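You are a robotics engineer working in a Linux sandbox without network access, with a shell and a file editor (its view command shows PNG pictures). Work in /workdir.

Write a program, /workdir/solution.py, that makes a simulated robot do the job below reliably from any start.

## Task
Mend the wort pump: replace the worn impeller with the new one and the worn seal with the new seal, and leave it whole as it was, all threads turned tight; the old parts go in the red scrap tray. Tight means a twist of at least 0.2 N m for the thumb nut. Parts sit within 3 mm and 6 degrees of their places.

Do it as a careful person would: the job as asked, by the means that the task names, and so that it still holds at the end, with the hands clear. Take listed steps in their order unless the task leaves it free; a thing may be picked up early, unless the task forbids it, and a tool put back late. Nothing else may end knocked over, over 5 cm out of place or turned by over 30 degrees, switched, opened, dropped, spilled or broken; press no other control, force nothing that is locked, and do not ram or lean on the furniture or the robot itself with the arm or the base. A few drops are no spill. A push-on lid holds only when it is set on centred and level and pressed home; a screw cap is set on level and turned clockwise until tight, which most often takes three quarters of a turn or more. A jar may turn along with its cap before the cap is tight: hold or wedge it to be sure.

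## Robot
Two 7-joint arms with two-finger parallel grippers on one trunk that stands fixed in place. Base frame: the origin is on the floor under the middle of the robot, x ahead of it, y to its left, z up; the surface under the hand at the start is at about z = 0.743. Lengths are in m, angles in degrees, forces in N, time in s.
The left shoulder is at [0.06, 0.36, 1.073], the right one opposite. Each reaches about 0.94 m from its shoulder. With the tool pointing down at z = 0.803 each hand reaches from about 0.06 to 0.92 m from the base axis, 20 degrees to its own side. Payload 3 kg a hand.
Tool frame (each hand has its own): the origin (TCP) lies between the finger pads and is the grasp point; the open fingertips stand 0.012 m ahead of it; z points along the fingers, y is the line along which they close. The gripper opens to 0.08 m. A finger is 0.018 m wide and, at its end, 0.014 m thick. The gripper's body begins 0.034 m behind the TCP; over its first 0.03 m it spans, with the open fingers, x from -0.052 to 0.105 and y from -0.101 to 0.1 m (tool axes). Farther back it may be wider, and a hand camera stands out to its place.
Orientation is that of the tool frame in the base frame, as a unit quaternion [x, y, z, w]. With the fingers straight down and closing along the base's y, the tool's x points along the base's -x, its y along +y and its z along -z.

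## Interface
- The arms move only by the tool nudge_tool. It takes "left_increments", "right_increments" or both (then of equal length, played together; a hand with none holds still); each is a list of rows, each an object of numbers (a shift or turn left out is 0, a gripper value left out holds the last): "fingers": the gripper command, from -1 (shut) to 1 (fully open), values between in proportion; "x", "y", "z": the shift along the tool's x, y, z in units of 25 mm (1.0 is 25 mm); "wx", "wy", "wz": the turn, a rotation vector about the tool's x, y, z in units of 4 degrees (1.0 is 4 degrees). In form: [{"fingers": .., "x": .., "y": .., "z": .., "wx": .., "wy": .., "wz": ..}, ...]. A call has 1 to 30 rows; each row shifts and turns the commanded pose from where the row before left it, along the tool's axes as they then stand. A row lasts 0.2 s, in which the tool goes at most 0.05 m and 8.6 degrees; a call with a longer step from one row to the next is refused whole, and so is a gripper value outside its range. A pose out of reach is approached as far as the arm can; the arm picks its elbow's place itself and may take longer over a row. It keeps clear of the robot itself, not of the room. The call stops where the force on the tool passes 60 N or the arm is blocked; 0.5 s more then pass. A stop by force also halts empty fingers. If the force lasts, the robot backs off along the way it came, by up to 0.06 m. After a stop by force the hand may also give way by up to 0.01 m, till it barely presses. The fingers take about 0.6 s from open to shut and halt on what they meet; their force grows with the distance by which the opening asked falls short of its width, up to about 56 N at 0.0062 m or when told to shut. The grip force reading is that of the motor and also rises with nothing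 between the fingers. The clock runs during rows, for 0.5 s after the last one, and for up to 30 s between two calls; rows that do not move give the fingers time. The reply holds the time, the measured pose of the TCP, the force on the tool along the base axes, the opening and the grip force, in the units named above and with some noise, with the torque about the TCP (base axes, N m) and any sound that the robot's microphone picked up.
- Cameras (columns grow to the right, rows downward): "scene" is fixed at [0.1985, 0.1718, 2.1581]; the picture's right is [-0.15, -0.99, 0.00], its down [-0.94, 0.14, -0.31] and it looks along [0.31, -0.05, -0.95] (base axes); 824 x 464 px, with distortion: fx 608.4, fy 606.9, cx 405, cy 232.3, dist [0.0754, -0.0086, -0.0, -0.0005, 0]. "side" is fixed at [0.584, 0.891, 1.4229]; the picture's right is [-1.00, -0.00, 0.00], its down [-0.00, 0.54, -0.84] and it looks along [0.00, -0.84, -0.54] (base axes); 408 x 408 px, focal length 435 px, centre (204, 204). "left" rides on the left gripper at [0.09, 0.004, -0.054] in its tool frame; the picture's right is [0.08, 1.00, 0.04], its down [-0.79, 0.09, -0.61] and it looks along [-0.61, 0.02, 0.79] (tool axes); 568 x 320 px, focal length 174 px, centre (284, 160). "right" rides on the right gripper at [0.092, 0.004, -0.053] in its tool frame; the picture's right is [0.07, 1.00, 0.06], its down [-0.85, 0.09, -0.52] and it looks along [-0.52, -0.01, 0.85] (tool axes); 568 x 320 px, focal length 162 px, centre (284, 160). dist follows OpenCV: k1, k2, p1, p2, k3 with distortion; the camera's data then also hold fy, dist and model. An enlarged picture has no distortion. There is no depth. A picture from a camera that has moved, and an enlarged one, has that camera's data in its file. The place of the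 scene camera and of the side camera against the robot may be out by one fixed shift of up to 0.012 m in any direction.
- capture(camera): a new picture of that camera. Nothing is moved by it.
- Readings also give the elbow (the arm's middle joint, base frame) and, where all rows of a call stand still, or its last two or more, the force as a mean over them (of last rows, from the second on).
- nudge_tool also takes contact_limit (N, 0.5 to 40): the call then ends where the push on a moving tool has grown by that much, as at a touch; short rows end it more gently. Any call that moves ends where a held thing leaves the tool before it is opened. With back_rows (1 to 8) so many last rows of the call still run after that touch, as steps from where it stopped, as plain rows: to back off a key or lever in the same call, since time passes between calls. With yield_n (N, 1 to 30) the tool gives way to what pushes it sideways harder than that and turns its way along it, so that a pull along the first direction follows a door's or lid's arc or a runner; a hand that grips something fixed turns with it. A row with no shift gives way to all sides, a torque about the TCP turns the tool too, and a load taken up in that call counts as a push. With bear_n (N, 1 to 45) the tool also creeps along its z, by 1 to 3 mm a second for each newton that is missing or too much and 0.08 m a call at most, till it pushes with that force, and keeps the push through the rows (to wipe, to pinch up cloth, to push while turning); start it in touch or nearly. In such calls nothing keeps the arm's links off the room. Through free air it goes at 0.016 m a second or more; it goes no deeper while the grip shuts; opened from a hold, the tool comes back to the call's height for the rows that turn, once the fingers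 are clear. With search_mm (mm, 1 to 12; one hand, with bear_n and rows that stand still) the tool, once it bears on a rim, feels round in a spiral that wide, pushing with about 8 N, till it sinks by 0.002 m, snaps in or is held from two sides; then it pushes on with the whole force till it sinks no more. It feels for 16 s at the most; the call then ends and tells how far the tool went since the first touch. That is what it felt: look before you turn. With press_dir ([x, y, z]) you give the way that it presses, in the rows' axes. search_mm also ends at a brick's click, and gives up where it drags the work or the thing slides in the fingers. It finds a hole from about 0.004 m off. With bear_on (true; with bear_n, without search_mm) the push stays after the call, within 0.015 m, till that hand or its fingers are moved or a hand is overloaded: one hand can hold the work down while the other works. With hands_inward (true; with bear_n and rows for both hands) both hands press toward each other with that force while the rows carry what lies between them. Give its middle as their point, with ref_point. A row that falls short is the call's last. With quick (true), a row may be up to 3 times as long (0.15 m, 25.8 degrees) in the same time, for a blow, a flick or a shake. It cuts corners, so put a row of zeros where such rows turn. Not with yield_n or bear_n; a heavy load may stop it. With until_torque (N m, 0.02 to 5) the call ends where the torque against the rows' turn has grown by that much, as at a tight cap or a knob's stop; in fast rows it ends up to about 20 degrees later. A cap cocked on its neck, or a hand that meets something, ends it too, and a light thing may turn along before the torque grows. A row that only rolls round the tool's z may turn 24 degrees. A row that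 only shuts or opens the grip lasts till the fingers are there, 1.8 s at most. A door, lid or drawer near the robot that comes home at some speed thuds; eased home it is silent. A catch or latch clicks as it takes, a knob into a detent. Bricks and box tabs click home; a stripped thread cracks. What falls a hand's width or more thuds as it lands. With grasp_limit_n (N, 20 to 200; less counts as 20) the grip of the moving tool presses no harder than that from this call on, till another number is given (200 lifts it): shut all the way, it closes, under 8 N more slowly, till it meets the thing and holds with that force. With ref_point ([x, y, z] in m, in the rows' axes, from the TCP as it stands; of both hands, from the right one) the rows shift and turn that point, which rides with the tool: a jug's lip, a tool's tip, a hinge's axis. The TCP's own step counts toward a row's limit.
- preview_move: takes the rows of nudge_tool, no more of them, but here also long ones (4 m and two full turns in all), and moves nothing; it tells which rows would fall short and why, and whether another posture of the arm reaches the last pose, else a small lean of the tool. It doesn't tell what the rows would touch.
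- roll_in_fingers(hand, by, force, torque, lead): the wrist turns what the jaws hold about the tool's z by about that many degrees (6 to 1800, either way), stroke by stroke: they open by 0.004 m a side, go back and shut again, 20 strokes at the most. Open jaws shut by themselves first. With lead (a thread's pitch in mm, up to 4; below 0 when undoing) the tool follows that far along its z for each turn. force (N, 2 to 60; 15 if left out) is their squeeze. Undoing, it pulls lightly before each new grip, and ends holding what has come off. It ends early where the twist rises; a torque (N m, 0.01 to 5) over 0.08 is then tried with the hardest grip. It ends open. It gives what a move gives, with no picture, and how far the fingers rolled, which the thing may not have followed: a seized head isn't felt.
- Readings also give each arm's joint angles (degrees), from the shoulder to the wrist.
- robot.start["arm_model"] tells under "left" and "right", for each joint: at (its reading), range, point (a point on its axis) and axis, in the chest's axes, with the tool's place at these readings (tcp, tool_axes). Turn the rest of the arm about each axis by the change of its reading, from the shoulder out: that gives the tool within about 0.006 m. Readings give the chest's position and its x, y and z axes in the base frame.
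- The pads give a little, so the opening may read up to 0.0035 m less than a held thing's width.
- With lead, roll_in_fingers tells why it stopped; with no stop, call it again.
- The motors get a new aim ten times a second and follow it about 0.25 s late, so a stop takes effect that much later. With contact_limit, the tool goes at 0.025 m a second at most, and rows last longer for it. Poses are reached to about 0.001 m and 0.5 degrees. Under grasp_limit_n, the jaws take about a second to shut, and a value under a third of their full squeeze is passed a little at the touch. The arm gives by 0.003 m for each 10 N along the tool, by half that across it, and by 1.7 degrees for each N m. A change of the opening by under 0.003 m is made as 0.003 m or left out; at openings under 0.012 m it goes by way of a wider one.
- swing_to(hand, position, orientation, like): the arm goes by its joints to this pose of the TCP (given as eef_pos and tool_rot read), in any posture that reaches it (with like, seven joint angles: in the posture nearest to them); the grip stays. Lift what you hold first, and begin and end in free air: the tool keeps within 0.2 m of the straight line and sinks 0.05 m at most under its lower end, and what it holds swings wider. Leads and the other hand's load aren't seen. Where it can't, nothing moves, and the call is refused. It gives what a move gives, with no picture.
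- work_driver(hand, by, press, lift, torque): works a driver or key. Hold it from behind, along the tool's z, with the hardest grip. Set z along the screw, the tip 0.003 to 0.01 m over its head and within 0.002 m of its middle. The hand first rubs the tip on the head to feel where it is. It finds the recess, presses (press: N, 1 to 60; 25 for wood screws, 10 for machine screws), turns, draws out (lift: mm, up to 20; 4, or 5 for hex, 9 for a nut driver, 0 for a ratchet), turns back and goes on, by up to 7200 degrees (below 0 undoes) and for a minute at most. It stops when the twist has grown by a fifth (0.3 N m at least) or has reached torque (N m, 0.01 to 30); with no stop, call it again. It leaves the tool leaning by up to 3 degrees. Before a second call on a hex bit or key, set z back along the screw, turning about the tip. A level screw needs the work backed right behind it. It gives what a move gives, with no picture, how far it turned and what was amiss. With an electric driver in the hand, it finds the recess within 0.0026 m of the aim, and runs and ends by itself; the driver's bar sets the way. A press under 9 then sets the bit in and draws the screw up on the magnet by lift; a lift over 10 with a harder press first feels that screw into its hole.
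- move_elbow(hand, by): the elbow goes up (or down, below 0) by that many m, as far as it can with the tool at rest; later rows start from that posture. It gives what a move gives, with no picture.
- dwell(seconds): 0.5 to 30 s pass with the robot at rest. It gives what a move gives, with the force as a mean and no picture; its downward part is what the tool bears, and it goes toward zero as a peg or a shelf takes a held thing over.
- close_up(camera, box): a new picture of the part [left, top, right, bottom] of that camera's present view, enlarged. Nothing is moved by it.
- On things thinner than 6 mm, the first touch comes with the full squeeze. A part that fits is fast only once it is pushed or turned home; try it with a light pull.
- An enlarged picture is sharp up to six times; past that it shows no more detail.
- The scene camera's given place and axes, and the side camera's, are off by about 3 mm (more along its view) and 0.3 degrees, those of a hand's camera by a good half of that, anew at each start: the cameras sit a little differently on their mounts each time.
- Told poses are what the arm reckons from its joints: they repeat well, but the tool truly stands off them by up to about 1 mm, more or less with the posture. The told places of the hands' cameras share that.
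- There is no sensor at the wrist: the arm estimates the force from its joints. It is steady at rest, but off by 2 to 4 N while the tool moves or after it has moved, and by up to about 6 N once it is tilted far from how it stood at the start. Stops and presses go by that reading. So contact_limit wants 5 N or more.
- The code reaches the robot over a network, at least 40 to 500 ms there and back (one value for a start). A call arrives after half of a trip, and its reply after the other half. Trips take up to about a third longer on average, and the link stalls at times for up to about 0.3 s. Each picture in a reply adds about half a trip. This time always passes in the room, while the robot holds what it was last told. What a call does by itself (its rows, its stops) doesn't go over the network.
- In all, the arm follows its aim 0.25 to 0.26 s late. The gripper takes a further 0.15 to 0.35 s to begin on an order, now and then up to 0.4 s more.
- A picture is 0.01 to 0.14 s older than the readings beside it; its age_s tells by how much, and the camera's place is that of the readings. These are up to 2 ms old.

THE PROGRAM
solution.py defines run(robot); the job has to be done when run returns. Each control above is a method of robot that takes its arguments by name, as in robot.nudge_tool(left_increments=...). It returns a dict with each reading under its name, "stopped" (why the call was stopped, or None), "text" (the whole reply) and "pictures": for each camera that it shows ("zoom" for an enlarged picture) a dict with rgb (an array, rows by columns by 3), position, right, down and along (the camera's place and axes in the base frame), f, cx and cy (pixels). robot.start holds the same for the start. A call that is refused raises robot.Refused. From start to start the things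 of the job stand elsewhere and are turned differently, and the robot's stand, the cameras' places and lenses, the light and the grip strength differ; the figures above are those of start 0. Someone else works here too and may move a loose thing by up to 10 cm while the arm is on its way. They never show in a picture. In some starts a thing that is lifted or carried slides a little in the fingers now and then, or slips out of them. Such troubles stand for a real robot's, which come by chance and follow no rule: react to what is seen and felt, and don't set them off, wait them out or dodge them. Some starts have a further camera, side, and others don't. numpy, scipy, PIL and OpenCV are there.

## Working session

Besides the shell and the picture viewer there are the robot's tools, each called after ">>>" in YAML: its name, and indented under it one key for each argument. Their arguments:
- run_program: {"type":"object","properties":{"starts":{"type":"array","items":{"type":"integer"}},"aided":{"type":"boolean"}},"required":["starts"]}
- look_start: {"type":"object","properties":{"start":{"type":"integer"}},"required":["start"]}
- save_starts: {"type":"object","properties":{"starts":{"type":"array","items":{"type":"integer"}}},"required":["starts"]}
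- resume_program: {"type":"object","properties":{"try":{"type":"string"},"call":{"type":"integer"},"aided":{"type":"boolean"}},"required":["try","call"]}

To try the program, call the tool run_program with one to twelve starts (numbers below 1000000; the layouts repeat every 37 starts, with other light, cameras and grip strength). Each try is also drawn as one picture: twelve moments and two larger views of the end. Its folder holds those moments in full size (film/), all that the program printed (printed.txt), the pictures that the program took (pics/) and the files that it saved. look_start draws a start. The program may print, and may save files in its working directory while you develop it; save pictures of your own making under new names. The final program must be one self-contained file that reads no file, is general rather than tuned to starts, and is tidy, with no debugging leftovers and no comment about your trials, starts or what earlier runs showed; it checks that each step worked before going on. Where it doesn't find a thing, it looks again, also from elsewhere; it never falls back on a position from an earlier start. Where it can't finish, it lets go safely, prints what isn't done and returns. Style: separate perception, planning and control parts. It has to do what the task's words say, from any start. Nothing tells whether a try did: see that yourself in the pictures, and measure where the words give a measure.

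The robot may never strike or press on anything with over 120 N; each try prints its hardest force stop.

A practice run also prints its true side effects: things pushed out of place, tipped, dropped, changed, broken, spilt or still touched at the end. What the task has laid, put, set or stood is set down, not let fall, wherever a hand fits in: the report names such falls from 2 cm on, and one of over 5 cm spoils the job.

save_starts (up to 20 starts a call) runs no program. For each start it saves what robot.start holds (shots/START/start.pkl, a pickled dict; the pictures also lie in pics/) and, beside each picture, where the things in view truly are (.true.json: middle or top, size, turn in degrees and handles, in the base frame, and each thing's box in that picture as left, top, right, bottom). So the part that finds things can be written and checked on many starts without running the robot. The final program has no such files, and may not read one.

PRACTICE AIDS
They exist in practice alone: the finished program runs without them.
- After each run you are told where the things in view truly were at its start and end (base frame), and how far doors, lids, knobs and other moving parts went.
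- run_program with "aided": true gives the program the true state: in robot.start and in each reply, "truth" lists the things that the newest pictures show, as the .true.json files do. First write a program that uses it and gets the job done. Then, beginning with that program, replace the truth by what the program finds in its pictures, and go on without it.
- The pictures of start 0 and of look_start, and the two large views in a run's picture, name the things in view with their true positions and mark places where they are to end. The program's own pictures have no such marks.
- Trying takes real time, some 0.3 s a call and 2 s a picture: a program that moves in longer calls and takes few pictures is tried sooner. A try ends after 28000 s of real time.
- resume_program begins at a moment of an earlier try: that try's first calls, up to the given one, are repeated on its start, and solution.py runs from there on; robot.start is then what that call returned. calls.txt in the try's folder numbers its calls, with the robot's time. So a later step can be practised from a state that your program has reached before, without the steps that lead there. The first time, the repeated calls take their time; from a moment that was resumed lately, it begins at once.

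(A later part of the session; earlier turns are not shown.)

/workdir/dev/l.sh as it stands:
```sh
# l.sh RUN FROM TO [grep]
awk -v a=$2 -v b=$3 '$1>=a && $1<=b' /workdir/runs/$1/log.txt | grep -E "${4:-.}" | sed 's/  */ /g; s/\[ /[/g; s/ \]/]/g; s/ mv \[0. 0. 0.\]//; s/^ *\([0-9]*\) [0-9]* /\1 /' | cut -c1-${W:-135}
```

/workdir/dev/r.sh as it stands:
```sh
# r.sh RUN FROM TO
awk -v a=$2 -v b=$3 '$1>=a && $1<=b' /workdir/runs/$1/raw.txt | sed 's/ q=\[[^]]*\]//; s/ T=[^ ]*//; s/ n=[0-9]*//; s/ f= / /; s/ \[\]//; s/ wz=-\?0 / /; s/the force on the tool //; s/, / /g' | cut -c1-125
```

```bash
cd /workdir && for n in $(grep "does not go home" runs/083_start74/log.txt | awk '{print $1}' | head -3); do sh dev/r.sh 083_start74 $((n-12)) $n | cut -c1-90; echo; done; for n in $(grep "does not go home" runs/083_start78/log.txt | awk '{print $1}' | head -3); do sh dev/r.sh 083_start78 $((n-12)) $n | cut -c1-90; echo; done
```

```text
415 l dz=-188.9 p=[0.5153 0.2755 0.9786] F=[2.0 -0.2 1.3] w=0.0464 
416 l dz=-0.0 wz=2 p=[0.6807 0.1698 0.9784] F=[-0.1 1.1 0.5] w=0.0464 
418 l dz=6.6 p=[0.6803 0.1697 0.9722] F=[0.0 0.7 0.0] w=0.0464 
419 l dz=53.2 [7] p=[0.6804 0.1698 0.9555] F=[-0.2 0.0 2.2] w=0.0464 : changed by as much 
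420 l dz=3.0 p=[0.6805 0.1698 0.9555] F=[-1.4 0.5 7.5] w=0.0464 
421 l dz=0.0 [30 5 [0.0007698806684963833 0.0018457139143432774 0.9999980003099523]] p=[0.
422 l dz=9.0 p=[0.6782 0.172 0.9497] F=[-5.8 3.5 18.8] w=0.0464 
423 l dz=9.0 p=[0.6795 0.1704 0.9491] F=[-3.0 3.2 30.4] w=0.0464 
424 l dz=9.0 p=[0.6803 0.1696 0.9458] F=[-0.4 2.0 39.5] w=0.0464 
425 l dz=8.3 p=[0.6801 0.1696 0.9438] F=[-5.0 3.9 55.3] w=0.0464 
426 l dz=-29.8 p=[0.6805 0.1697 0.9438] F=[0.1 1.2 4.0] w=0.0464 

446 l dz=6.7 p=[0.6797 0.1692 0.9721] F=[0.5 -1.4 0.0] w=0.0464 
447 l dz=53.1 [7] p=[0.6803 0.1691 0.9557] F=[0.1 0.7 2.2] w=0.0464 : changed by as much a
448 l dz=3.0 p=[0.6803 0.169 0.9557] F=[-1.3 1.1 7.4] w=0.0464 
449 l dz=0.0 [30 5 [0.00446129065478589 0.0003059513537347564 0.9999900015897476]] p=[0.67
450 l dz=9.0 p=[0.6786 0.1712 0.9494] F=[-7.5 3.6 17.7] w=0.0464 
451 l dz=9.0 p=[0.6797 0.1701 0.9491] F=[-5.5 3.4 34.3] w=0.0464 
452 l dz=9.0 p=[0.6796 0.1697 0.9443] F=[-2.2 2.2 37.2] w=0.0464 
453 l dz=9.0 p=[0.6794 0.1702 0.9373] F=[-7.3 3.7 44.4] w=0.0464 
454 l dz=5.1 p=[0.6795 0.1702 0.9365] F=[-10.8 5.3 50.7] w=0.0464 
455 l dz=3.0 p=[0.6792 0.1702 0.9338] F=[-6.3 3.8 49.7] w=0.0464 
456 l dz=3.0 p=[0.679 0.1703 0.9322] F=[-7.0 5.0 53.5] w=0.0464 
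457 l dz=-29.9 p=[0.6792 0.1703 0.9321] F=[-6.0 4.2 3.0] w=0.0464 

474 l dz=-189.1 p=[0.5148 0.2749 0.9787] F=[0.6 0.8 0.2] w=0.0464 
475 l dz=-0.1 p=[0.68 0.1698 0.9791] F=[0.0 -0.4 0.9] w=0.0464 
477 l dz=6.7 p=[0.6799 0.1698 0.9723] F=[0.1 0.2 1.7] w=0.0464 
478 l dz=53.2 [7] p=[0.6805 0.1698 0.9554] F=[1.8 1.0 0.6] w=0.0464 : changed by as much a
479 l dz=3.0 p=[0.6805 0.1698 0.9554] F=[0.2 1.6 6.5] w=0.0464 
480 l dz=0.0 [30 5 [0.0015425669552985276 0.003688573315390003 0.9999920074251021]] p=[0.6
481 l dz=9.0 p=[0.6781 0.172 0.9498] F=[-6.8 3.1 18.3] w=0.0464 
482 l dz=9.0 p=[0.6795 0.1703 0.9491] F=[-6.4 5.4 31.3] w=0.0464 
483 l dz=9.0 p=[0.679 0.1705 0.9458] F=[-3.7 2.7 39.3] w=0.0464 
484 l dz=8.5 p=[0.6787 0.1707 0.9374] F=[-1.6 3.2 40.1] w=0.0464 
485 l dz=7.9 p=[0.6788 0.1709 0.937] F=[-13.3 6.7 55.3] w=0.0464 
486 l dz=-30.7 p=[0.679 0.1709 0.9369] F=[-4.5 4.5 3.7] w=0.0464 

530 r dz=10.0 p=[0.7683 -0.0032 0.9461] F=[-0.1 -1.2 0.1] w=0.0432 
531 r dz=53.4 [7] p=[0.7684 -0.0034 0.928] F=[1.0 -1.9 -0.9] w=0.0432 ): changed by as muc
532 r dz=3.0 p=[0.7685 -0.0034 0.9281] F=[0.4 -1.7 2.0] w=0.0432 
533 r dz=0.0 [30 5 [-0.0016483812895736394 -0.0011308894665438543 0.9999980019620736]] p=[
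534 r dz=9.0 p=[0.7682 -0.0034 0.9228] F=[-3.7 -3.8 13.8] w=0.0432 
535 r dz=9.0 p=[0.7679 -0.0034 0.9228] F=[-2.4 -4.1 24.9] w=0.0432 
536 r dz=9.0 p=[0.7676 -0.003 0.9215] F=[-2.0 -2.8 34.8] w=0.0432 
537 r dz=9.0 p=[0.7678 -0.0028 0.9127] F=[-0.5 -0.6 34.9] w=0.0432 
538 r dz=9.0 p=[0.7682 -0.0028 0.9111] F=[-7.6 -4.1 47.1] w=0.0432 
539 r dz=3.3 p=[0.768 -0.0032 0.9036] F=[-0.6 0.5 36.4] w=0.0432 
540 r dz=9.0 p=[0.768 -0.0032 0.9026] F=[-13.3 -7.3 53.6] w=0.0432 
541 r dz=-37.3 p=[0.7684 -0.0032 0.9023] F=[-5.7 -4.5 1.2] w=0.043 
```

```bash
cd /workdir && sh dev/l.sh 083_start74 383 421 | cut -c1-125; sh dev/r.sh 083_start74 386 401; echo; sh dev/l.sh 083_start70 260 620 "enter|SLID|TROUBLE|again|press_home|=====|MOVED" | cut -c1-125 | head -50
```

```text
383 press_home True z 1.1 
383 ===== fit the new seal
383 -- again 0
386 accept True new impeller [0.68 0.17 0.885] tilt 0/1 ERR [-0.1 0.8 -0.9] dy -0.5 mv [0.1 -0.1 0.] confirm 0.83
390 gauge l y-45 l0 w46.4 new impeller [0.68 0.17 0.885] tilt 0/1 ERR [-0. 0.8 -0.9] dy -0.5 sup 0.66
390 grasp True l y-45 l0 w46.4 new impeller [0.68 0.17 0.885] tilt 0/1 ERR [-0. 0.8 -0.9] dy -0.5 
398 !SLID new impeller [0.2 -0.4 15.3] [-0.4 -0.1 16.1] tilt 0 3
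400 gauge l y-45 l0 w47.1 new impeller [0.515 0.275 0.827] tilt 0/3 ERR [-2.8 1.8 1.] dy -1.5 sup 0.60
407 accept True new impeller [0.517 0.275 0.766] tilt 0/0 ERR [-1. 0.8 0.1] dy -0.4 mv [2.3 -0.2 0.] confirm 0.82
410 accept True new impeller [0.517 0.275 0.766] tilt 0/0 ERR [-1.4 0.6 0.1] dy -0.3 mv [1.9 -0.3 0.] confirm 0.87
414 gauge l y-43 l0 w46.4 new impeller [0.515 0.275 0.766] tilt 0/0 ERR [-3.4 2.9 0.1] dy -0.4 sup 0.67
414 grasp True l y-43 l0 w46.4 new impeller [0.515 0.275 0.766] tilt 0/0 ERR [-3.4 2.9 0.1] dy -0.4 
417 gauge l y-45 l0 w46.4 new impeller [0.681 0.17 0.955] tilt 0/0 ERR [-2.4 2.8 -0.2] dy -0.5 sup 0.63
421 enter l y-45 l0 w46.4 new impeller [0.678 0.172 0.926] tilt 1/1 ERR [-3. 3.2 -0.3] dy -0.5 
387 l dz=25.2 p=[0.6799 0.1692 0.9439] F=[1.4 2.2 1.5] w=0.0612 
388 l dz=35.0 [7] p=[0.6802 0.1697 0.9097] F=[0.7 1.2 1.5] w=0.0612 
389 l dz=0.0 f=-1.0 [200] p=[0.6802 0.1696 0.9096] F=[0.9 1.1 1.8] w=0.0464 
391 l dz=-20.0 p=[0.6794 0.17 0.9103] F=[12.6 -2.5 -34.7] w=0.0464 
392 l dz=-6.0 p=[0.6794 0.1701 0.9146] F=[11.3 -3.2 -37.6] w=0.0464 
393 l dz=-6.0 p=[0.6792 0.1699 0.9205] F=[12.6 -1.5 -37.7] w=0.0464 
394 l dz=20.3 p=[0.6792 0.1699 0.9206] F=[-3.3 4.4 -3.6] w=0.0464 
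395 l dz=0.0 f=0.351 [200] p=[0.6793 0.1699 0.9207] F=[0.9 2.1 -0.4] w=0.0543 
396 l dz=9.0 [7] p=[0.6806 0.1694 0.9123] F=[0.7 1.0 2.7] w=0.0543 
397 l dz=0.0 f=-1.0 [200] p=[0.6804 0.1692 0.9123] F=[2.8 -1.3 1.3] w=0.0471 
398 l dz=-69.8 p=[0.6808 0.1694 0.9831] F=[1.0 0.5 -0.2] w=0.0471 
399 l dz=138.8 p=[0.517 0.274 0.8432] F=[-0.6 2.3 0.8] w=0.0471 
401 l dz=30.7 p=[0.5169 0.2741 0.8126] F=[-0.4 -0.7 0.6] w=0.0471 

295 ===== scrap the worn seal
324 !SLID worn seal [0.9 26.9 11.6] [1.4 27. 10.6] tilt 14 7
328 !SLID worn seal [1.4 27. 10.6] [0.9 27.6 9.4] tilt 7 3
353 ===== fit the new impeller
370 !SLID new impeller [6.3 -0.1 17.4] [10.6 -0.2 28.8] tilt 0 0
388 !SLID new impeller [1. 0.3 23.3] [0.6 -0.3 22.8] tilt 0 3
388 enter l y-86 l0 w45.2 new impeller [0.691 0.082 0.913] tilt 2/3 ERR [0.3 -0.1 0.1] dy -1.6 
398 !SLID new impeller [0.6 -0.3 22.8] [0.6 0.5 22.4] tilt 3 0
406 press_home True z 0.8 
406 ===== fit the new seal
406 -- again 0
414 !SLID new impeller [-0.4 0.4 23.3] [-1.1 -0.1 27.1] tilt 0 1
437 !MOVED new impeller [0.485 0.123 0.758] -> [0.645 0.134 0.767] -131.0 -69.0 171
437 TROUBLE the new impeller slipped out of the fingers
438 !MOVED new impeller [0.645 0.134 0.767] -> [0.642 0.163 0.762] -69.0 -96.0 171
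464 -- again 1
498 TROUBLE the left hand was stopped on its way: stopped in row 4 (left hand): the force on the tool passed its limit at 71 
501 -- again 2
```

```bash
cd /workdir && sh dev/l.sh 083_start70 409 560 | cut -c1-135 | head -34; sh dev/r.sh 083_start70 413 419; sh dev/r.sh 083_start70 445 500 | cut -c1-110
```

```text
409 accept True new impeller [0.69 0.082 0.875] tilt 0/0 ERR [-0.9 0.7 -0.4] dy -0.8 mv [-0.3 0.3 0.] confirm 0.85
413 gauge l y-86 l0 w45.2 new impeller [0.691 0.081 0.875] tilt 0/0 ERR [-0.4 0.4 -0.4] dy -2.1 sup 0.69
413 grasp True l y-86 l0 w45.2 new impeller [0.691 0.081 0.875] tilt 0/0 ERR [-0.4 0.4 -0.4] dy -2.1 
414 !SLID new impeller [-0.4 0.4 23.3] [-1.1 -0.1 27.1] tilt 0 1
422 gauge l y-86 l0 w44.4 new impeller [0.486 0.124 0.818] tilt 0/1 ERR [-0.2 0.9 2.9] dy -8.0 sup 0.64
429 accept True new impeller [0.485 0.124 0.759] tilt 0/0 ERR [-0.3 -0.1 0.6] dy -0.8 mv [0.2 -1.3 0.] confirm 0.82
432 accept True new impeller [0.484 0.124 0.759] tilt 0/0 ERR [-0.5 0.4 0.6] dy -0.6 mv [-0.1 -0.8 0.] confirm 0.84
436 gauge l y-79 l0 w45.2 new impeller [0.484 0.125 0.759] tilt 0/0 ERR [-0.6 2.2 0.6] dy -0.8 sup 0.61
436 grasp True l y-79 l0 w45.2 new impeller [0.484 0.125 0.759] tilt 0/0 ERR [-0.6 2.2 0.6] dy -0.8 
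437 !MOVED new impeller [0.485 0.123 0.758] -> [0.645 0.134 0.767] -131.0 -69.0 171
437 TEXT heard: thud
437 TROUBLE the new impeller slipped out of the fingers
438 !MOVED new impeller [0.645 0.134 0.767] -> [0.642 0.163 0.762] -69.0 -96.0 171
453 accept False new impeller [0.484 0.125 0.93] tilt 0/171 ERR [-157.7 -37.9 167.7] dy 24.2 search 0.00
464 accept True new impeller [0.641 0.166 0.759] tilt 180/171 ERR [-1.3 3.1 -3.4] dy -19.0 mv [156.4 40.9 -215.3] search 0.69
464 -- again 1
468 accept False new impeller [0.641 0.166 0.759] tilt 180/171 ERR [-1.3 3.1 -3.4] dy -19.0 confirm 0.00
480 accept False new impeller [0.641 0.166 0.759] tilt 180/171 ERR [-1.3 3.1 -3.4] dy -19.0 search 0.00
483 accept True new impeller [0.655 0.081 0.764] tilt 82/171 ERR [13. -81.9 2.1] dy -25.8 mv [35.1 -78.3 30.7] search 0.76
489 accept True new impeller [0.696 0.076 0.872] tilt 75/171 ERR [53.8 -86.9 110.5] dy -6.5 mv [25.4 -12.3 -18.6] look_on_pump 0.54
491 accept False new impeller [0.696 0.076 0.872] tilt 75/171 ERR [53.8 -86.9 110.5] dy -6.5 confirm 0.00
496 gauge l y-199 l12 w45.4 new impeller [0.697 0.079 0.872] tilt 75/171 ERR [54.7 -84.1 110.5] dy -6.6 mv [-0. 0. -0.] sup 0.22
496 grasp True l y-199 l12 w45.4 new impeller [0.697 0.079 0.872] tilt 75/171 ERR [54.7 -84.1 110.5] dy -6.6 
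498 TEXT stopped in row 4 (left hand): the force on the tool passed its limit at 71 N (the readings are from after the stop); the comma
498 TROUBLE the left hand was stopped on its way: stopped in row 4 (left hand): the force on the tool passed its limit at 71 N (the rea
501 -- again 2
503 accept False new impeller [0.697 0.079 0.872] tilt 75/171 ERR [54.7 -84.1 110.5] dy -6.7 confirm 0.00
508 grasp False l y-199 l12 w59.6 new impeller [0.697 0.079 0.872] tilt 75/171 ERR [54.7 -84.1 110.5] dy -6.7 
510 accept False new impeller [0.697 0.079 0.872] tilt 75/171 ERR [54.7 -84.1 110.5] dy -6.7 confirm 0.00
515 grasp False l y-19 l0 w60.0 new impeller [0.697 0.079 0.872] tilt 75/171 ERR [54.7 -84.1 110.5] dy -6.7 
530 accept False new impeller [0.691 0.081 0.875] tilt 0/171 ERR [48.6 -81.6 112.6] dy 16.9 look_on_pump 0.00
535 accept True new impeller [0.644 0.068 0.76] tilt 71/171 ERR [2.5 -94.9 -1.9] dy -27.6 mv [-52.6 2.8 -111.1] search 0.93
542 accept False new impeller [0.691 0.081 0.875] tilt 0/171 ERR [48.6 -81.6 112.6] dy 16.9 look_on_pump 0.00
554 accept True new impeller [0.637 0.081 0.762] tilt 76/171 ERR [-4.5 -82.5 0.] dy 23.8 mv [-5.7 10. 0.] search 0.66
414 l dz=-20.0 p=[0.6902 0.082 0.9051] F=[5.6 -2.9 -22.6] w=0.0444 
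415 l dz=-6.0 p=[0.6901 0.0822 0.9099] F=[7.8 -2.5 -25.6] w=0.0444 
416 l dz=13.8 p=[0.6901 0.0822 0.9099] F=[-2.6 1.5 -3.4] w=0.0442 
417 l dz=0.0 f=0.322 [200] p=[0.6901 0.0822 0.9099] F=[0.0 0.2 0.0] w=0.0532 
418 l dz=9.0 [7] p=[0.6908 0.0813 0.9015] F=[1.4 0.3 1.2] w=0.0532 
419 l dz=0.0 f=-1.0 [200] p=[0.6904 0.0814 0.9014] F=[-2.1 2.3 2.0] w=0.0444 
455 l dz=2.3 f=1.0 p=[0.4844 0.1255 1.0324] F=[0.3 0.2 0.6] w=0.0798 
457 l dz=0.5 f=1.0 p=[0.5884 0.1143 1.0312] F=[0.8 0.5 0.3] w=0.0798 
459 l dz=-0.3 wz=45 f=1.0 p=[0.6367 0.1663 1.032] F=[-0.8 -0.1 1.2] w=0.0798 
461 l dz=-71.6 p=[0.636 0.1662 1.1041] F=[0.0 0.2 0.3] w=0.0798 
463 l dz=16.8 f=1.0 p=[0.7002 0.054 1.0871] F=[0.6 0.7 1.4] w=0.0798 
465 l dz=-16.4 p=[0.6999 0.0539 1.1031] F=[1.2 0.2 0.9] w=0.0798 
467 l dz=239.4 f=0.497 p=[0.6406 0.1682 0.8374] F=[1.7 0.3 0.7] w=0.0598 
469 l dz=-191.7 p=[0.6396 0.168 1.0503] F=[0.8 0.8 0.1] w=0.0598 
471 l dz=0.6 p=[0.2801 0.6002 1.1226] F=[0.8 -0.1 0.8] w=0.0598 
482 l dz=71.8 f=1.0 p=[0.641 0.1665 0.9795] F=[1.0 0.2 1.1] w=0.0798 
484 l dz=10.8 f=1.0 p=[0.6898 0.081 0.9685] F=[1.1 0.9 1.1] w=0.0798 
486 l dz=-0.1 wz=90 f=1.0 p=[0.6906 0.0809 0.9693] F=[0.1 0.3 0.2] w=0.0798 
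488 l dz=0.2 wz=-180 f=1.0 p=[0.6899 0.0809 0.9687] F=[1.6 -0.5 0.8] w=0.0798 
490 l dz=26.5 wz=227 f=0.497 p=[0.7092 0.0714 0.9416] F=[0.0 0.1 0.4] w=0.0598 
492 l dz=24.5 p=[0.7095 0.0709 0.9163] F=[-0.1 1.0 2.5] w=0.0598 
493 l dz=34.2 [7] p=[0.7092 0.0711 0.8834] F=[-0.8 0.8 6.0] w=0.0598 
494 l dz=0.0 f=-1.0 [200] p=[0.7112 0.0739 0.8851] F=[-0.8 7.1 8.6] w=0.0454 
496 l dz=0.0 f=-1.0 [200] p=[0.7112 0.0739 0.8851] F=[-0.7 7.1 8.7] w=0.0454 
498 l dz=-88.0 p=[0.7112 0.074 0.8852] F=[2.1 0.1 -0.2] w=0.0454  passed its limit at 71 N (the readings
499 l dz=0.0 p=[0.7111 0.074 0.8852] F=[6.0 -1.6 -1.8] w=0.0454 
500 l dz=0.0 f=0.334 [200] p=[0.7111 0.074 0.8852] F=[-1.4 0.4 1.5] w=0.0534 
```

```bash
cd /workdir && wc -l src/*.py && cat src/1_head.py src/4_control.py
```

```text
   179 src/1_head.py
   191 src/2a_view.py
   347 src/2b_parts.py
   417 src/3_plan.py
   255 src/4_control.py
   397 src/5_handling.py
   427 src/6_job.py
  2213 total
"""Mend the wort pump: new impeller and seal in, worn ones in the scrap tray, cover back on and nuts tight.

After the model of the work come four parts: perception (pictures to places), planning (places to hand poses),
control (hand poses to robot calls) and the job, which strings them together and checks each step.
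Lengths are in m and angles in degrees, in the robot's base frame.
"""
from collections import namedtuple
from functools import cached_property, partial
from itertools import permutations, product

import cv2
import numpy as np
from scipy import ndimage
from scipy.optimize import least_squares
from scipy.spatial.transform import Rotation

# ======================================================================================================
# Model
# ======================================================================================================

# The pump at scale 1; the scale is measured. *_Z are heights over the table.
PLATE_SIDE, PLATE_R, PLATE_Z, FLANGE_R, FLANGE_Z = 0.144, 0.09, 0.005, 0.063, 0.1295
SEAT_Z, SPIGOT_R, SPIGOT_Z, PIN_Z = 0.1343, 0.0247, 0.143, 0.156
STUD_CIRCLE, STUD_ANGLES, STUD_Z = 0.05145, np.array([180, 65, -65]), 0.160
BETWEEN_STUDS = np.array([22, 32, 43, 90, 137, 148, 158])
IMPELLER_Z, COVER_Z, INLET_R, BORE_R, LUG_R = 0.157, 0.2058, 0.0115, 0.0083, 0.0092
NUT_SEATED_Z, NUT_ENTERED_Z, PITCH = 0.1886, 0.195, 0.001

# Each kind of part at scale 1: its size, how wide it is between the fingers and how far below its top it is taken.
Kind = namedtuple('Kind', 'radius height top_radius foot_radius grip_width grip_depth')
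NUT = Kind(0.0136, 0.0412, 0.0136, 0.0075, 0.026, 0.002)
COVER = Kind(0.073, 0.0665, 0.0127, 0.039, 0.023, 0.0152)
IMPELLER = Kind(0.0226, 0.0433, 0.0226, 0.0161, 0.044, -0.001)
SEAL = Kind(0.030, 0.005, 0.030, 0.030, 0.005, -0.0078)
# The tilts in which each kind comes to rest: upright, on its side and on its head.
LYING = 77.5
TILTS = {NUT: (0, LYING, 180), IMPELLER: (0, LYING, 180), COVER: (0, 106, 117), SEAL: (0,)}

# The surroundings, which do not scale.
ROUGH_TABLE_Z = 0.743
WORK_MIDDLE, WORK_REACH = (0.68, 0.0), (0.48, 0.85)       # the part of the room ahead that is looked at
REST_H, TRAY_FLOOR, TRAY_H = 0.016, 0.004, 0.033

FINGERTIP = 0.012      # how far the fingertips stand ahead of the TCP
SIDES = ('left', 'right')
UP = np.array([0.0, 0.0, 1.0])

# A hand pose: the TCP, the turn about the vertical and the lean about the fingers' closing line.
Pose = namedtuple('Pose', 'pos yaw lean')
# Where a part belongs on the pump: the middle of its top and its yaw.
Seat = namedtuple('Seat', 'top yaw')
# The scrap tray: the middle of its floor, the heading of its long side and its size.
Tray = namedtuple('Tray', 'middle yaw length width')


class Trouble(Exception):
    """A step did not work."""


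class Refusal(Trouble):
    """The robot refused a call."""


class Missing(Trouble):
    """A part was looked for everywhere in vain."""


class Pump:
    """The fixed body of the pump: the foot of its axis, its scale and the heading of the cover's outlet."""

    def __init__(self, foot, scale, outlet):
        self.foot, self.scale, self.outlet = foot, scale, outlet

    def axis(self, height):
        return self.foot + height * self.scale * UP

    def studs(self, height):
        return self.axis(height) + STUD_CIRCLE * self.scale * heading(self.outlet + STUD_ANGLES)

    def carries(self, part):
        return bool(apart(part.top, self.foot) < FLANGE_R * self.scale and part.top[2] > self.axis(FLANGE_Z)[2])

    def between_studs(self, angle):
        """The nearest direction to this one in which fingers on either side of the axis clear the studs."""
        return angle + min(wrap(self.outlet + BETWEEN_STUDS - angle, 180), key=abs)


class Part:
    """A loose part as last known: the middle of its top, and its own axes, of which the last points up when it stands."""

    def __init__(self, name, kind, scale, seat=None, fitted=False):
        self.name, self.kind, self.scale = name, kind, scale
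        self.radius, self.height, self.top_radius, self.foot_radius, self.grip_width, self.grip_depth = scale * np.array(kind)
        self.seat = seat
        self.top, self.axes = (seat.top, about_z(seat.yaw)) if seat else (None, np.eye(3))
        self.fitted = fitted        # whether it is on the pump
        self.felt = fitted          # whether its place is known better than one picture can tell
        self.lost = False           # whether it has to be searched for

    foot = property(lambda self: self.top - self.height * self.axes[:, 2])
    middle = property(lambda self: (self.top + self.foot) / 2)
    yaw = property(lambda self: bearing(self.axes[:, 0]))
    tilt = property(lambda self: tilt_of(self.axes))
    worn = property(lambda self: self.name.startswith('worn'))
    fallen = property(lambda self: self.kind is not SEAL and self.tilt > 45)

    def rise(self, tilt):
        """How high the middle of its top is over its lowest point, at this tilt."""
        tilt = np.radians(tilt)
        return max(self.height * np.cos(tilt) + self.foot_radius * np.sin(tilt), self.top_radius * np.sin(tilt))


def heading(angle):
    """Level unit vectors at these angles from the x axis."""
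    angle = np.radians(angle)
    return np.stack([np.cos(angle), np.sin(angle), np.zeros_like(angle)], axis=-1)


def bearing(vector):
    return float(np.degrees(np.arctan2(vector[1], vector[0])))


def wrap(angle, period=360):
    return (angle + period / 2) % period - period / 2


def unit(vectors):
    return vectors / np.linalg.norm(vectors, axis=-1, keepdims=True)


def at(point, z):
    """The point at height z over or under this one."""
    return np.array([point[0], point[1], z])


def apart(a, b):
    """Level distance."""
    return np.linalg.norm(np.asarray(a)[..., :2] - np.asarray(b)[..., :2], axis=-1)


def about_z(angle):
    return np.column_stack([heading(float(angle)), heading(angle + 90.0), UP])


def about(axis, angle):
    return Rotation.from_rotvec(angle * axis, degrees=True).as_matrix()


def tilt_of(axes):
    return np.degrees(np.arccos(np.clip(axes[2, 2], -1, 1)))


def lean_of(tool):
    return np.degrees(np.arcsin(-tool[2, 0]))


def tool_axes(pose):
    return Rotation.from_euler('ZY', [pose.yaw, -pose.lean], degrees=True).as_matrix() @ np.diag([-1.0, 1.0, -1.0])


def shifted(pose, by):
    return pose._replace(pos=pose.pos + by)


def raised(pose, by):
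    return shifted(pose, by * UP)


def turn_between(a, b):
    return np.hypot(a.yaw - b.yaw, a.lean - b.lean)


def line(start, end, step, turn):
    """Evenly spaced poses after start, up to end, no more than step and turn apart."""
    count = max(np.linalg.norm(end.pos - start.pos) / step, turn_between(start, end) / turn)
    shares = np.linspace(0, 1, int(np.ceil(max(count, 1))) + 1)[1:]
    return [Pose(*(a + (b - a) * share for a, b in zip(start, end))) for share in shares]


# ======================================================================================================
# Control
# ======================================================================================================

FULL_GRIP = 200
TOUCH, HARDEST = 7, 52      # the push that counts as a touch, and that at which pressing ends, in N
STIFFNESS, SWAY = 1500, 0.2     # a pressing hand gives upward (N/m), and by this share of that outward from its shoulder


class Link:
    """Passes calls to the robot and keeps the newest readings."""

    def __init__(self, robot):
        self.robot, self.readings = robot, dict(robot.start)

    def call(self, name, **arguments):
        try:
            reply = getattr(self.robot, name)(**arguments)
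        except self.robot.Refused as refusal:
            raise Refusal(f'{name} was refused: {refusal}') from refusal
        self.readings.update(reply)
        return reply


class Arm:
    """Moves one hand. Rows add to the commanded pose, which is not read out, so it is tracked here as the aim."""

    def __init__(self, link, side):
        self.link, self.side = link, side
        chest = np.array(link.readings['chest position'])
        self.reach = Reach(side, chest + link.readings['arm_model'][side]['point'][0])
        self.hold = None
        self.take_aim()

    def _read(self, name):
        return np.array(self.link.readings[f'{self.side}_{name}'], float)

    pos = property(lambda self: self._read('eef_pos'))
    axes = property(lambda self: Rotation.from_quat(self._read('tool_rot')).as_matrix())
    width = property(lambda self: float(self._read('width')))
    force = property(lambda self: self._read('ft_force'))
    twist = property(lambda self: self._read('torque')[2])
    lag = property(lambda self: self.pos[2] - self.aim.pos[2])

    @property
    def pose(self):
        """The measured pose; the last joint tells which whole turn the yaw is in."""
        axes = self.axes
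        roll = self._read('joint angles')[6] * (1 if self.side == 'left' else -1)
        rough = bearing(self.pos - self.reach.shoulder) + roll
        return Pose(self.pos, rough + wrap(bearing(axes[:, 1]) - 90 - rough), lean_of(axes))

    def centred(self, point):
        """The point moved to midway between the fingers, where the middle of a gripped thing must be."""
        closing = heading(self.pose.yaw + 90)
        return point + closing * (closing @ (self.pos - point))

    def take_aim(self):
        """Reckon the next move from where the hand is measured to be."""
        self.aim, self._aim_axes, self._free_moves = self.pose, self.axes, 0
        if abs(self.aim.lean) < 2:
            self.aim = self.aim._replace(lean=0.0)

    def _trim_aim(self):
        """In free air the hand stands at its aim, give or take friction: average that out over the moves."""
        error = self.pos - self.aim.pos
        self._free_moves = 1 if np.linalg.norm(error) > 0.002 else min(self._free_moves + 1, 8)
        turn = Rotation.from_matrix(self._aim_axes.T @ self.axes).as_rotvec()
        self.aim = shifted(self.aim, error / self._free_moves)
        self._aim_axes = self._aim_axes @ Rotation.from_rotvec(turn / self._free_moves).as_matrix()

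    def nudge(self, rows, **options):
        return self._call('nudge_tool', **{f'{self.side}_increments': rows}, **options)

    def _call(self, name, **arguments):
        """Returns why the hand stopped short, or None."""
        reply = self.link.call(name, **arguments)
        stopped = reply['stopped'] or ('out of reach' if 'out of reach' in reply['text'] else None)
        if self.hold:
            part = self.hold.part
            part.top, part.axes = self.hold.placed(self.pos, self.axes)
            if 'left the tool' in (stopped or '') or self.width < 0.4 * part.grip_width:
                self.hold, part.lost = None, True
                self.take_aim()
                raise Trouble(f'the {part.name} slipped out of the fingers')
        return stopped

    def _rows(self, poses):
        """The rows that lead from the aim through these poses."""
        rows, pos, axes = [], self.aim.pos, self._aim_axes
        for pose in poses:
            shift = axes.T @ (pose.pos - pos) / 0.025
            turn = Rotation.from_matrix(axes.T @ tool_axes(pose)).as_rotvec(degrees=True) / 4
            rows.append(dict(zip(('x', 'y', 'z', 'wx', 'wy', 'wz'), np.round([*shift, *turn], 6).tolist())))
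            pos, axes = pose.pos, tool_axes(pose)
        return rows

    def _way(self, corners, step, turn):
        """Poses from corner to corner, as far as they are in reach."""
        return [self.reach.nearest(pose) for start, end in zip([self.aim] + corners, corners) for pose in line(start, end, step, turn)]

    def follow(self, poses, opening=None, **limits):
        """Go through the poses, a row each, with the fingers going to this opening. Returns why it stopped short, or None."""
        for first in range(0, len(poses), 30):
            rows, end = self._rows(poses[first:first + 30]), poses[:first + 30][-1]
            if opening is not None:
                rows[0]['fingers'] = self._fingers(opening)
            stopped = self.nudge(rows, **limits)
            if stopped and "row's line" in stopped and np.linalg.norm(end.pos - self.aim.pos) > 0.001:
                way = unit(end.pos - self.aim.pos)
                self.aim = shifted(self.aim, way * (way @ (self.pos - self.aim.pos)))
            elif stopped:
                self.take_aim()
            if stopped:
                return stopped
            self.aim, self._aim_axes = end, tool_axes(end)
        return None

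    def move(self, pose, step=0.01, turn=8, **options):
        return self.follow(line(self.aim, pose, step, turn), **options)

    def can_fly(self, corners):
        rows = self._rows(self._way(corners, 0.06, 24)[:30])
        return 'fall short' not in self.link.call('preview_move', **{f'{self.side}_increments': rows})['text']

    def fly(self, corners, opening=None):
        """Go through free air from corner to corner; gently with a load."""
        poses = self._way(corners, 0.018 if self.hold else 0.03, 8)
        stopped = self.follow(poses, opening)
        if stopped and np.linalg.norm(self.pos - poses[-1].pos) > 0.005:
            raise Trouble(f'the {self.side} hand was stopped on its way: {stopped}')
        self._trim_aim()

    def travel(self, up, over, goal, opening=None):
        """Fly up, across and down. The joints take an empty hand a long way, which undoes the twist that rows give the arm."""
        if up.pos[2] > self.aim.pos[2] + 0.001:
            self.fly([up])
        if apart(up.pos, over.pos) > LONG_WAY and not self.hold:
            self._swing(self.reach.nearest(over))
        self.fly([over, goal], opening)

    def _swing(self, pose):
        """Go to the pose by the joints, if the robot finds a way."""
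        try:
            stopped = self._call('swing_to', hand=self.side, position=pose.pos.tolist(),
                                 orientation=Rotation.from_matrix(tool_axes(pose)).as_quat().tolist(),
                                 like=[float(angle) for angle in self.reach.posture(pose)])
        except Refusal:
            return
        self.take_aim()
        if stopped:
            raise Trouble(f'the {self.side} hand was stopped on its way: {stopped}')

    def creep(self, pose, step=0.004):
        """Go slowly toward the pose. Returns whether something was met."""
        return bool(self.move(pose, step, contact_limit=TOUCH))

    def touch(self, pose):
        """Creep at a pace fit to meet something hard."""
        return self.creep(pose, 0.0018)

    def roll(self, yaw, rise=0.0, **limits):
        """Turn about the vertical, rising evenly. Returns why the hand stopped short, or None."""
        end = raised(self.aim, rise)._replace(yaw=yaw)
        if self.aim.lean:
            return self.move(end, **limits)
        return self.follow([self.aim] + line(self.aim, end, 0.01, 22.5), **limits)

    def push(self, depth):
        """Aim this far below the present aim (above it if negative). Returns whether the hand goes along."""
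        before, self._free_moves = self.pos[2], 0
        self.move(raised(self.aim, -depth), step=0.003)
        return (before - self.pos[2]) / depth > 0.55

    def press(self, home, most):
        """Push down along the line through this pose until the hand stalls, or lags by most. Returns whether it got there."""
        inward, trim = heading(bearing(self.reach.shoulder - home.pos)), np.zeros(3)
        sunk, near, stalled = 0.0, False, False
        while (near or self.lag < most) and not stalled:
            left = self.pos[2] - home.pos[2]
            depth = np.clip(min(left, most - self.lag, (HARDEST - self.force[2]) / STIFFNESS), 0.003, 0.009)
            aim = home.pos + trim + SWAY * (self.lag + depth - min(sunk, depth)) * inward
            stopped = self.move(home._replace(pos=at(aim, self.aim.pos[2] - depth)), step=0.003)
            miss = self.pos - home.pos
            trim += 0.7 * (self.force / (4 * STIFFNESS) - miss)
            sunk, near = left - miss[2], -0.0025 < miss[2] < 0.002
            stalled = stopped or self.force[2] > HARDEST or (sunk < 0.0007 and miss[2] < 0.002 and self.lag > 0.005)
        self.move(home._replace(pos=at(home.pos + trim, self.pos[2])))
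        self._free_moves = 0
        return bool(near)

    def ease(self):
        """Stop pushing or pulling."""
        self.move(self.aim._replace(pos=at(self.aim.pos, self.pos[2])))

    def stir(self, depth, radius):
        """Aim this much lower and circle in a widening spiral, so that what the fingers hold slips onto its seat."""
        middle = raised(self.aim, -depth)
        self.follow([shifted(middle, share * radius * heading(1080 * share)) for share in np.linspace(0.15, 1, 24)] + [middle])

    def feel_for_hole(self, force, reach_mm):
        """Bear down and feel round in a spiral until the held part sinks."""
        down = -self.axes[2]
        self.nudge([{'x': 0.0}] * 2, bear_n=force, search_mm=reach_mm, press_dir=down.tolist())
        self.take_aim()

    @staticmethod
    def _fingers(opening):
        return float(np.clip(opening / 0.04 - 1, -1, 1))

    def open(self, opening):
        self.hold = None
        self.nudge([{'fingers': self._fingers(opening)}], grasp_limit_n=FULL_GRIP)

    def shut(self, force=FULL_GRIP):
        """Returns the width of what is held."""
        self.nudge([{'fingers': -1.0}], grasp_limit_n=force)
        return self.width


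class Camera:
    """Takes pictures with the scene camera, or with the one on an arm's hand."""

    def __init__(self, link, name, arm=None):
        self.link, self.name, self.arm = link, name, arm
        self.error = np.zeros(3)        # true place less told place; of a hand's camera, in tool axes
        self._lessons = 0
        self.first, self._first_frame = self._view(link.robot.start['pictures'][name]), self._frame()

    def _frame(self):
        return (self.arm.pos, self.arm.axes) if self.arm else (np.zeros(3), np.eye(3))

    def _view(self, picture):
        pos, axes = self._frame()
        return View(picture, axes @ self.error, (pos, axes, self.arm.width) if self.arm else None)

    def learn(self, miss):
        """Take into the mean error that a thing was truly this far from where it was seen."""
        self._lessons += 1
        self.error = self.error + miss @ self._frame()[1] / self._lessons

    def whole(self):
        return self._view(self.link.call('capture', camera=self.name)['pictures'][self.name])

    def close(self, point, radius):
        """An enlarged view of what lies within radius of the point."""
        (pos, axes), (first_pos, first_axes) = self._frame(), self._first_frame
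        point = first_pos + first_axes @ axes.T @ (point - pos)
        size = np.array(self.first.rgb.shape[1::-1])
        half = np.minimum(max(radius * self.first.focal[0] / max(self.first.depth(point), 0.01), size[1] / 12), size / 2)
        middle = np.clip(self.first.pixels(point), half, size - half)
        box = np.round([*(middle - half), *(middle + half)]).astype(int).tolist()
        return self._view(self.link.call('close_up', camera=self.name, box=box)['pictures']['zoom'])
```

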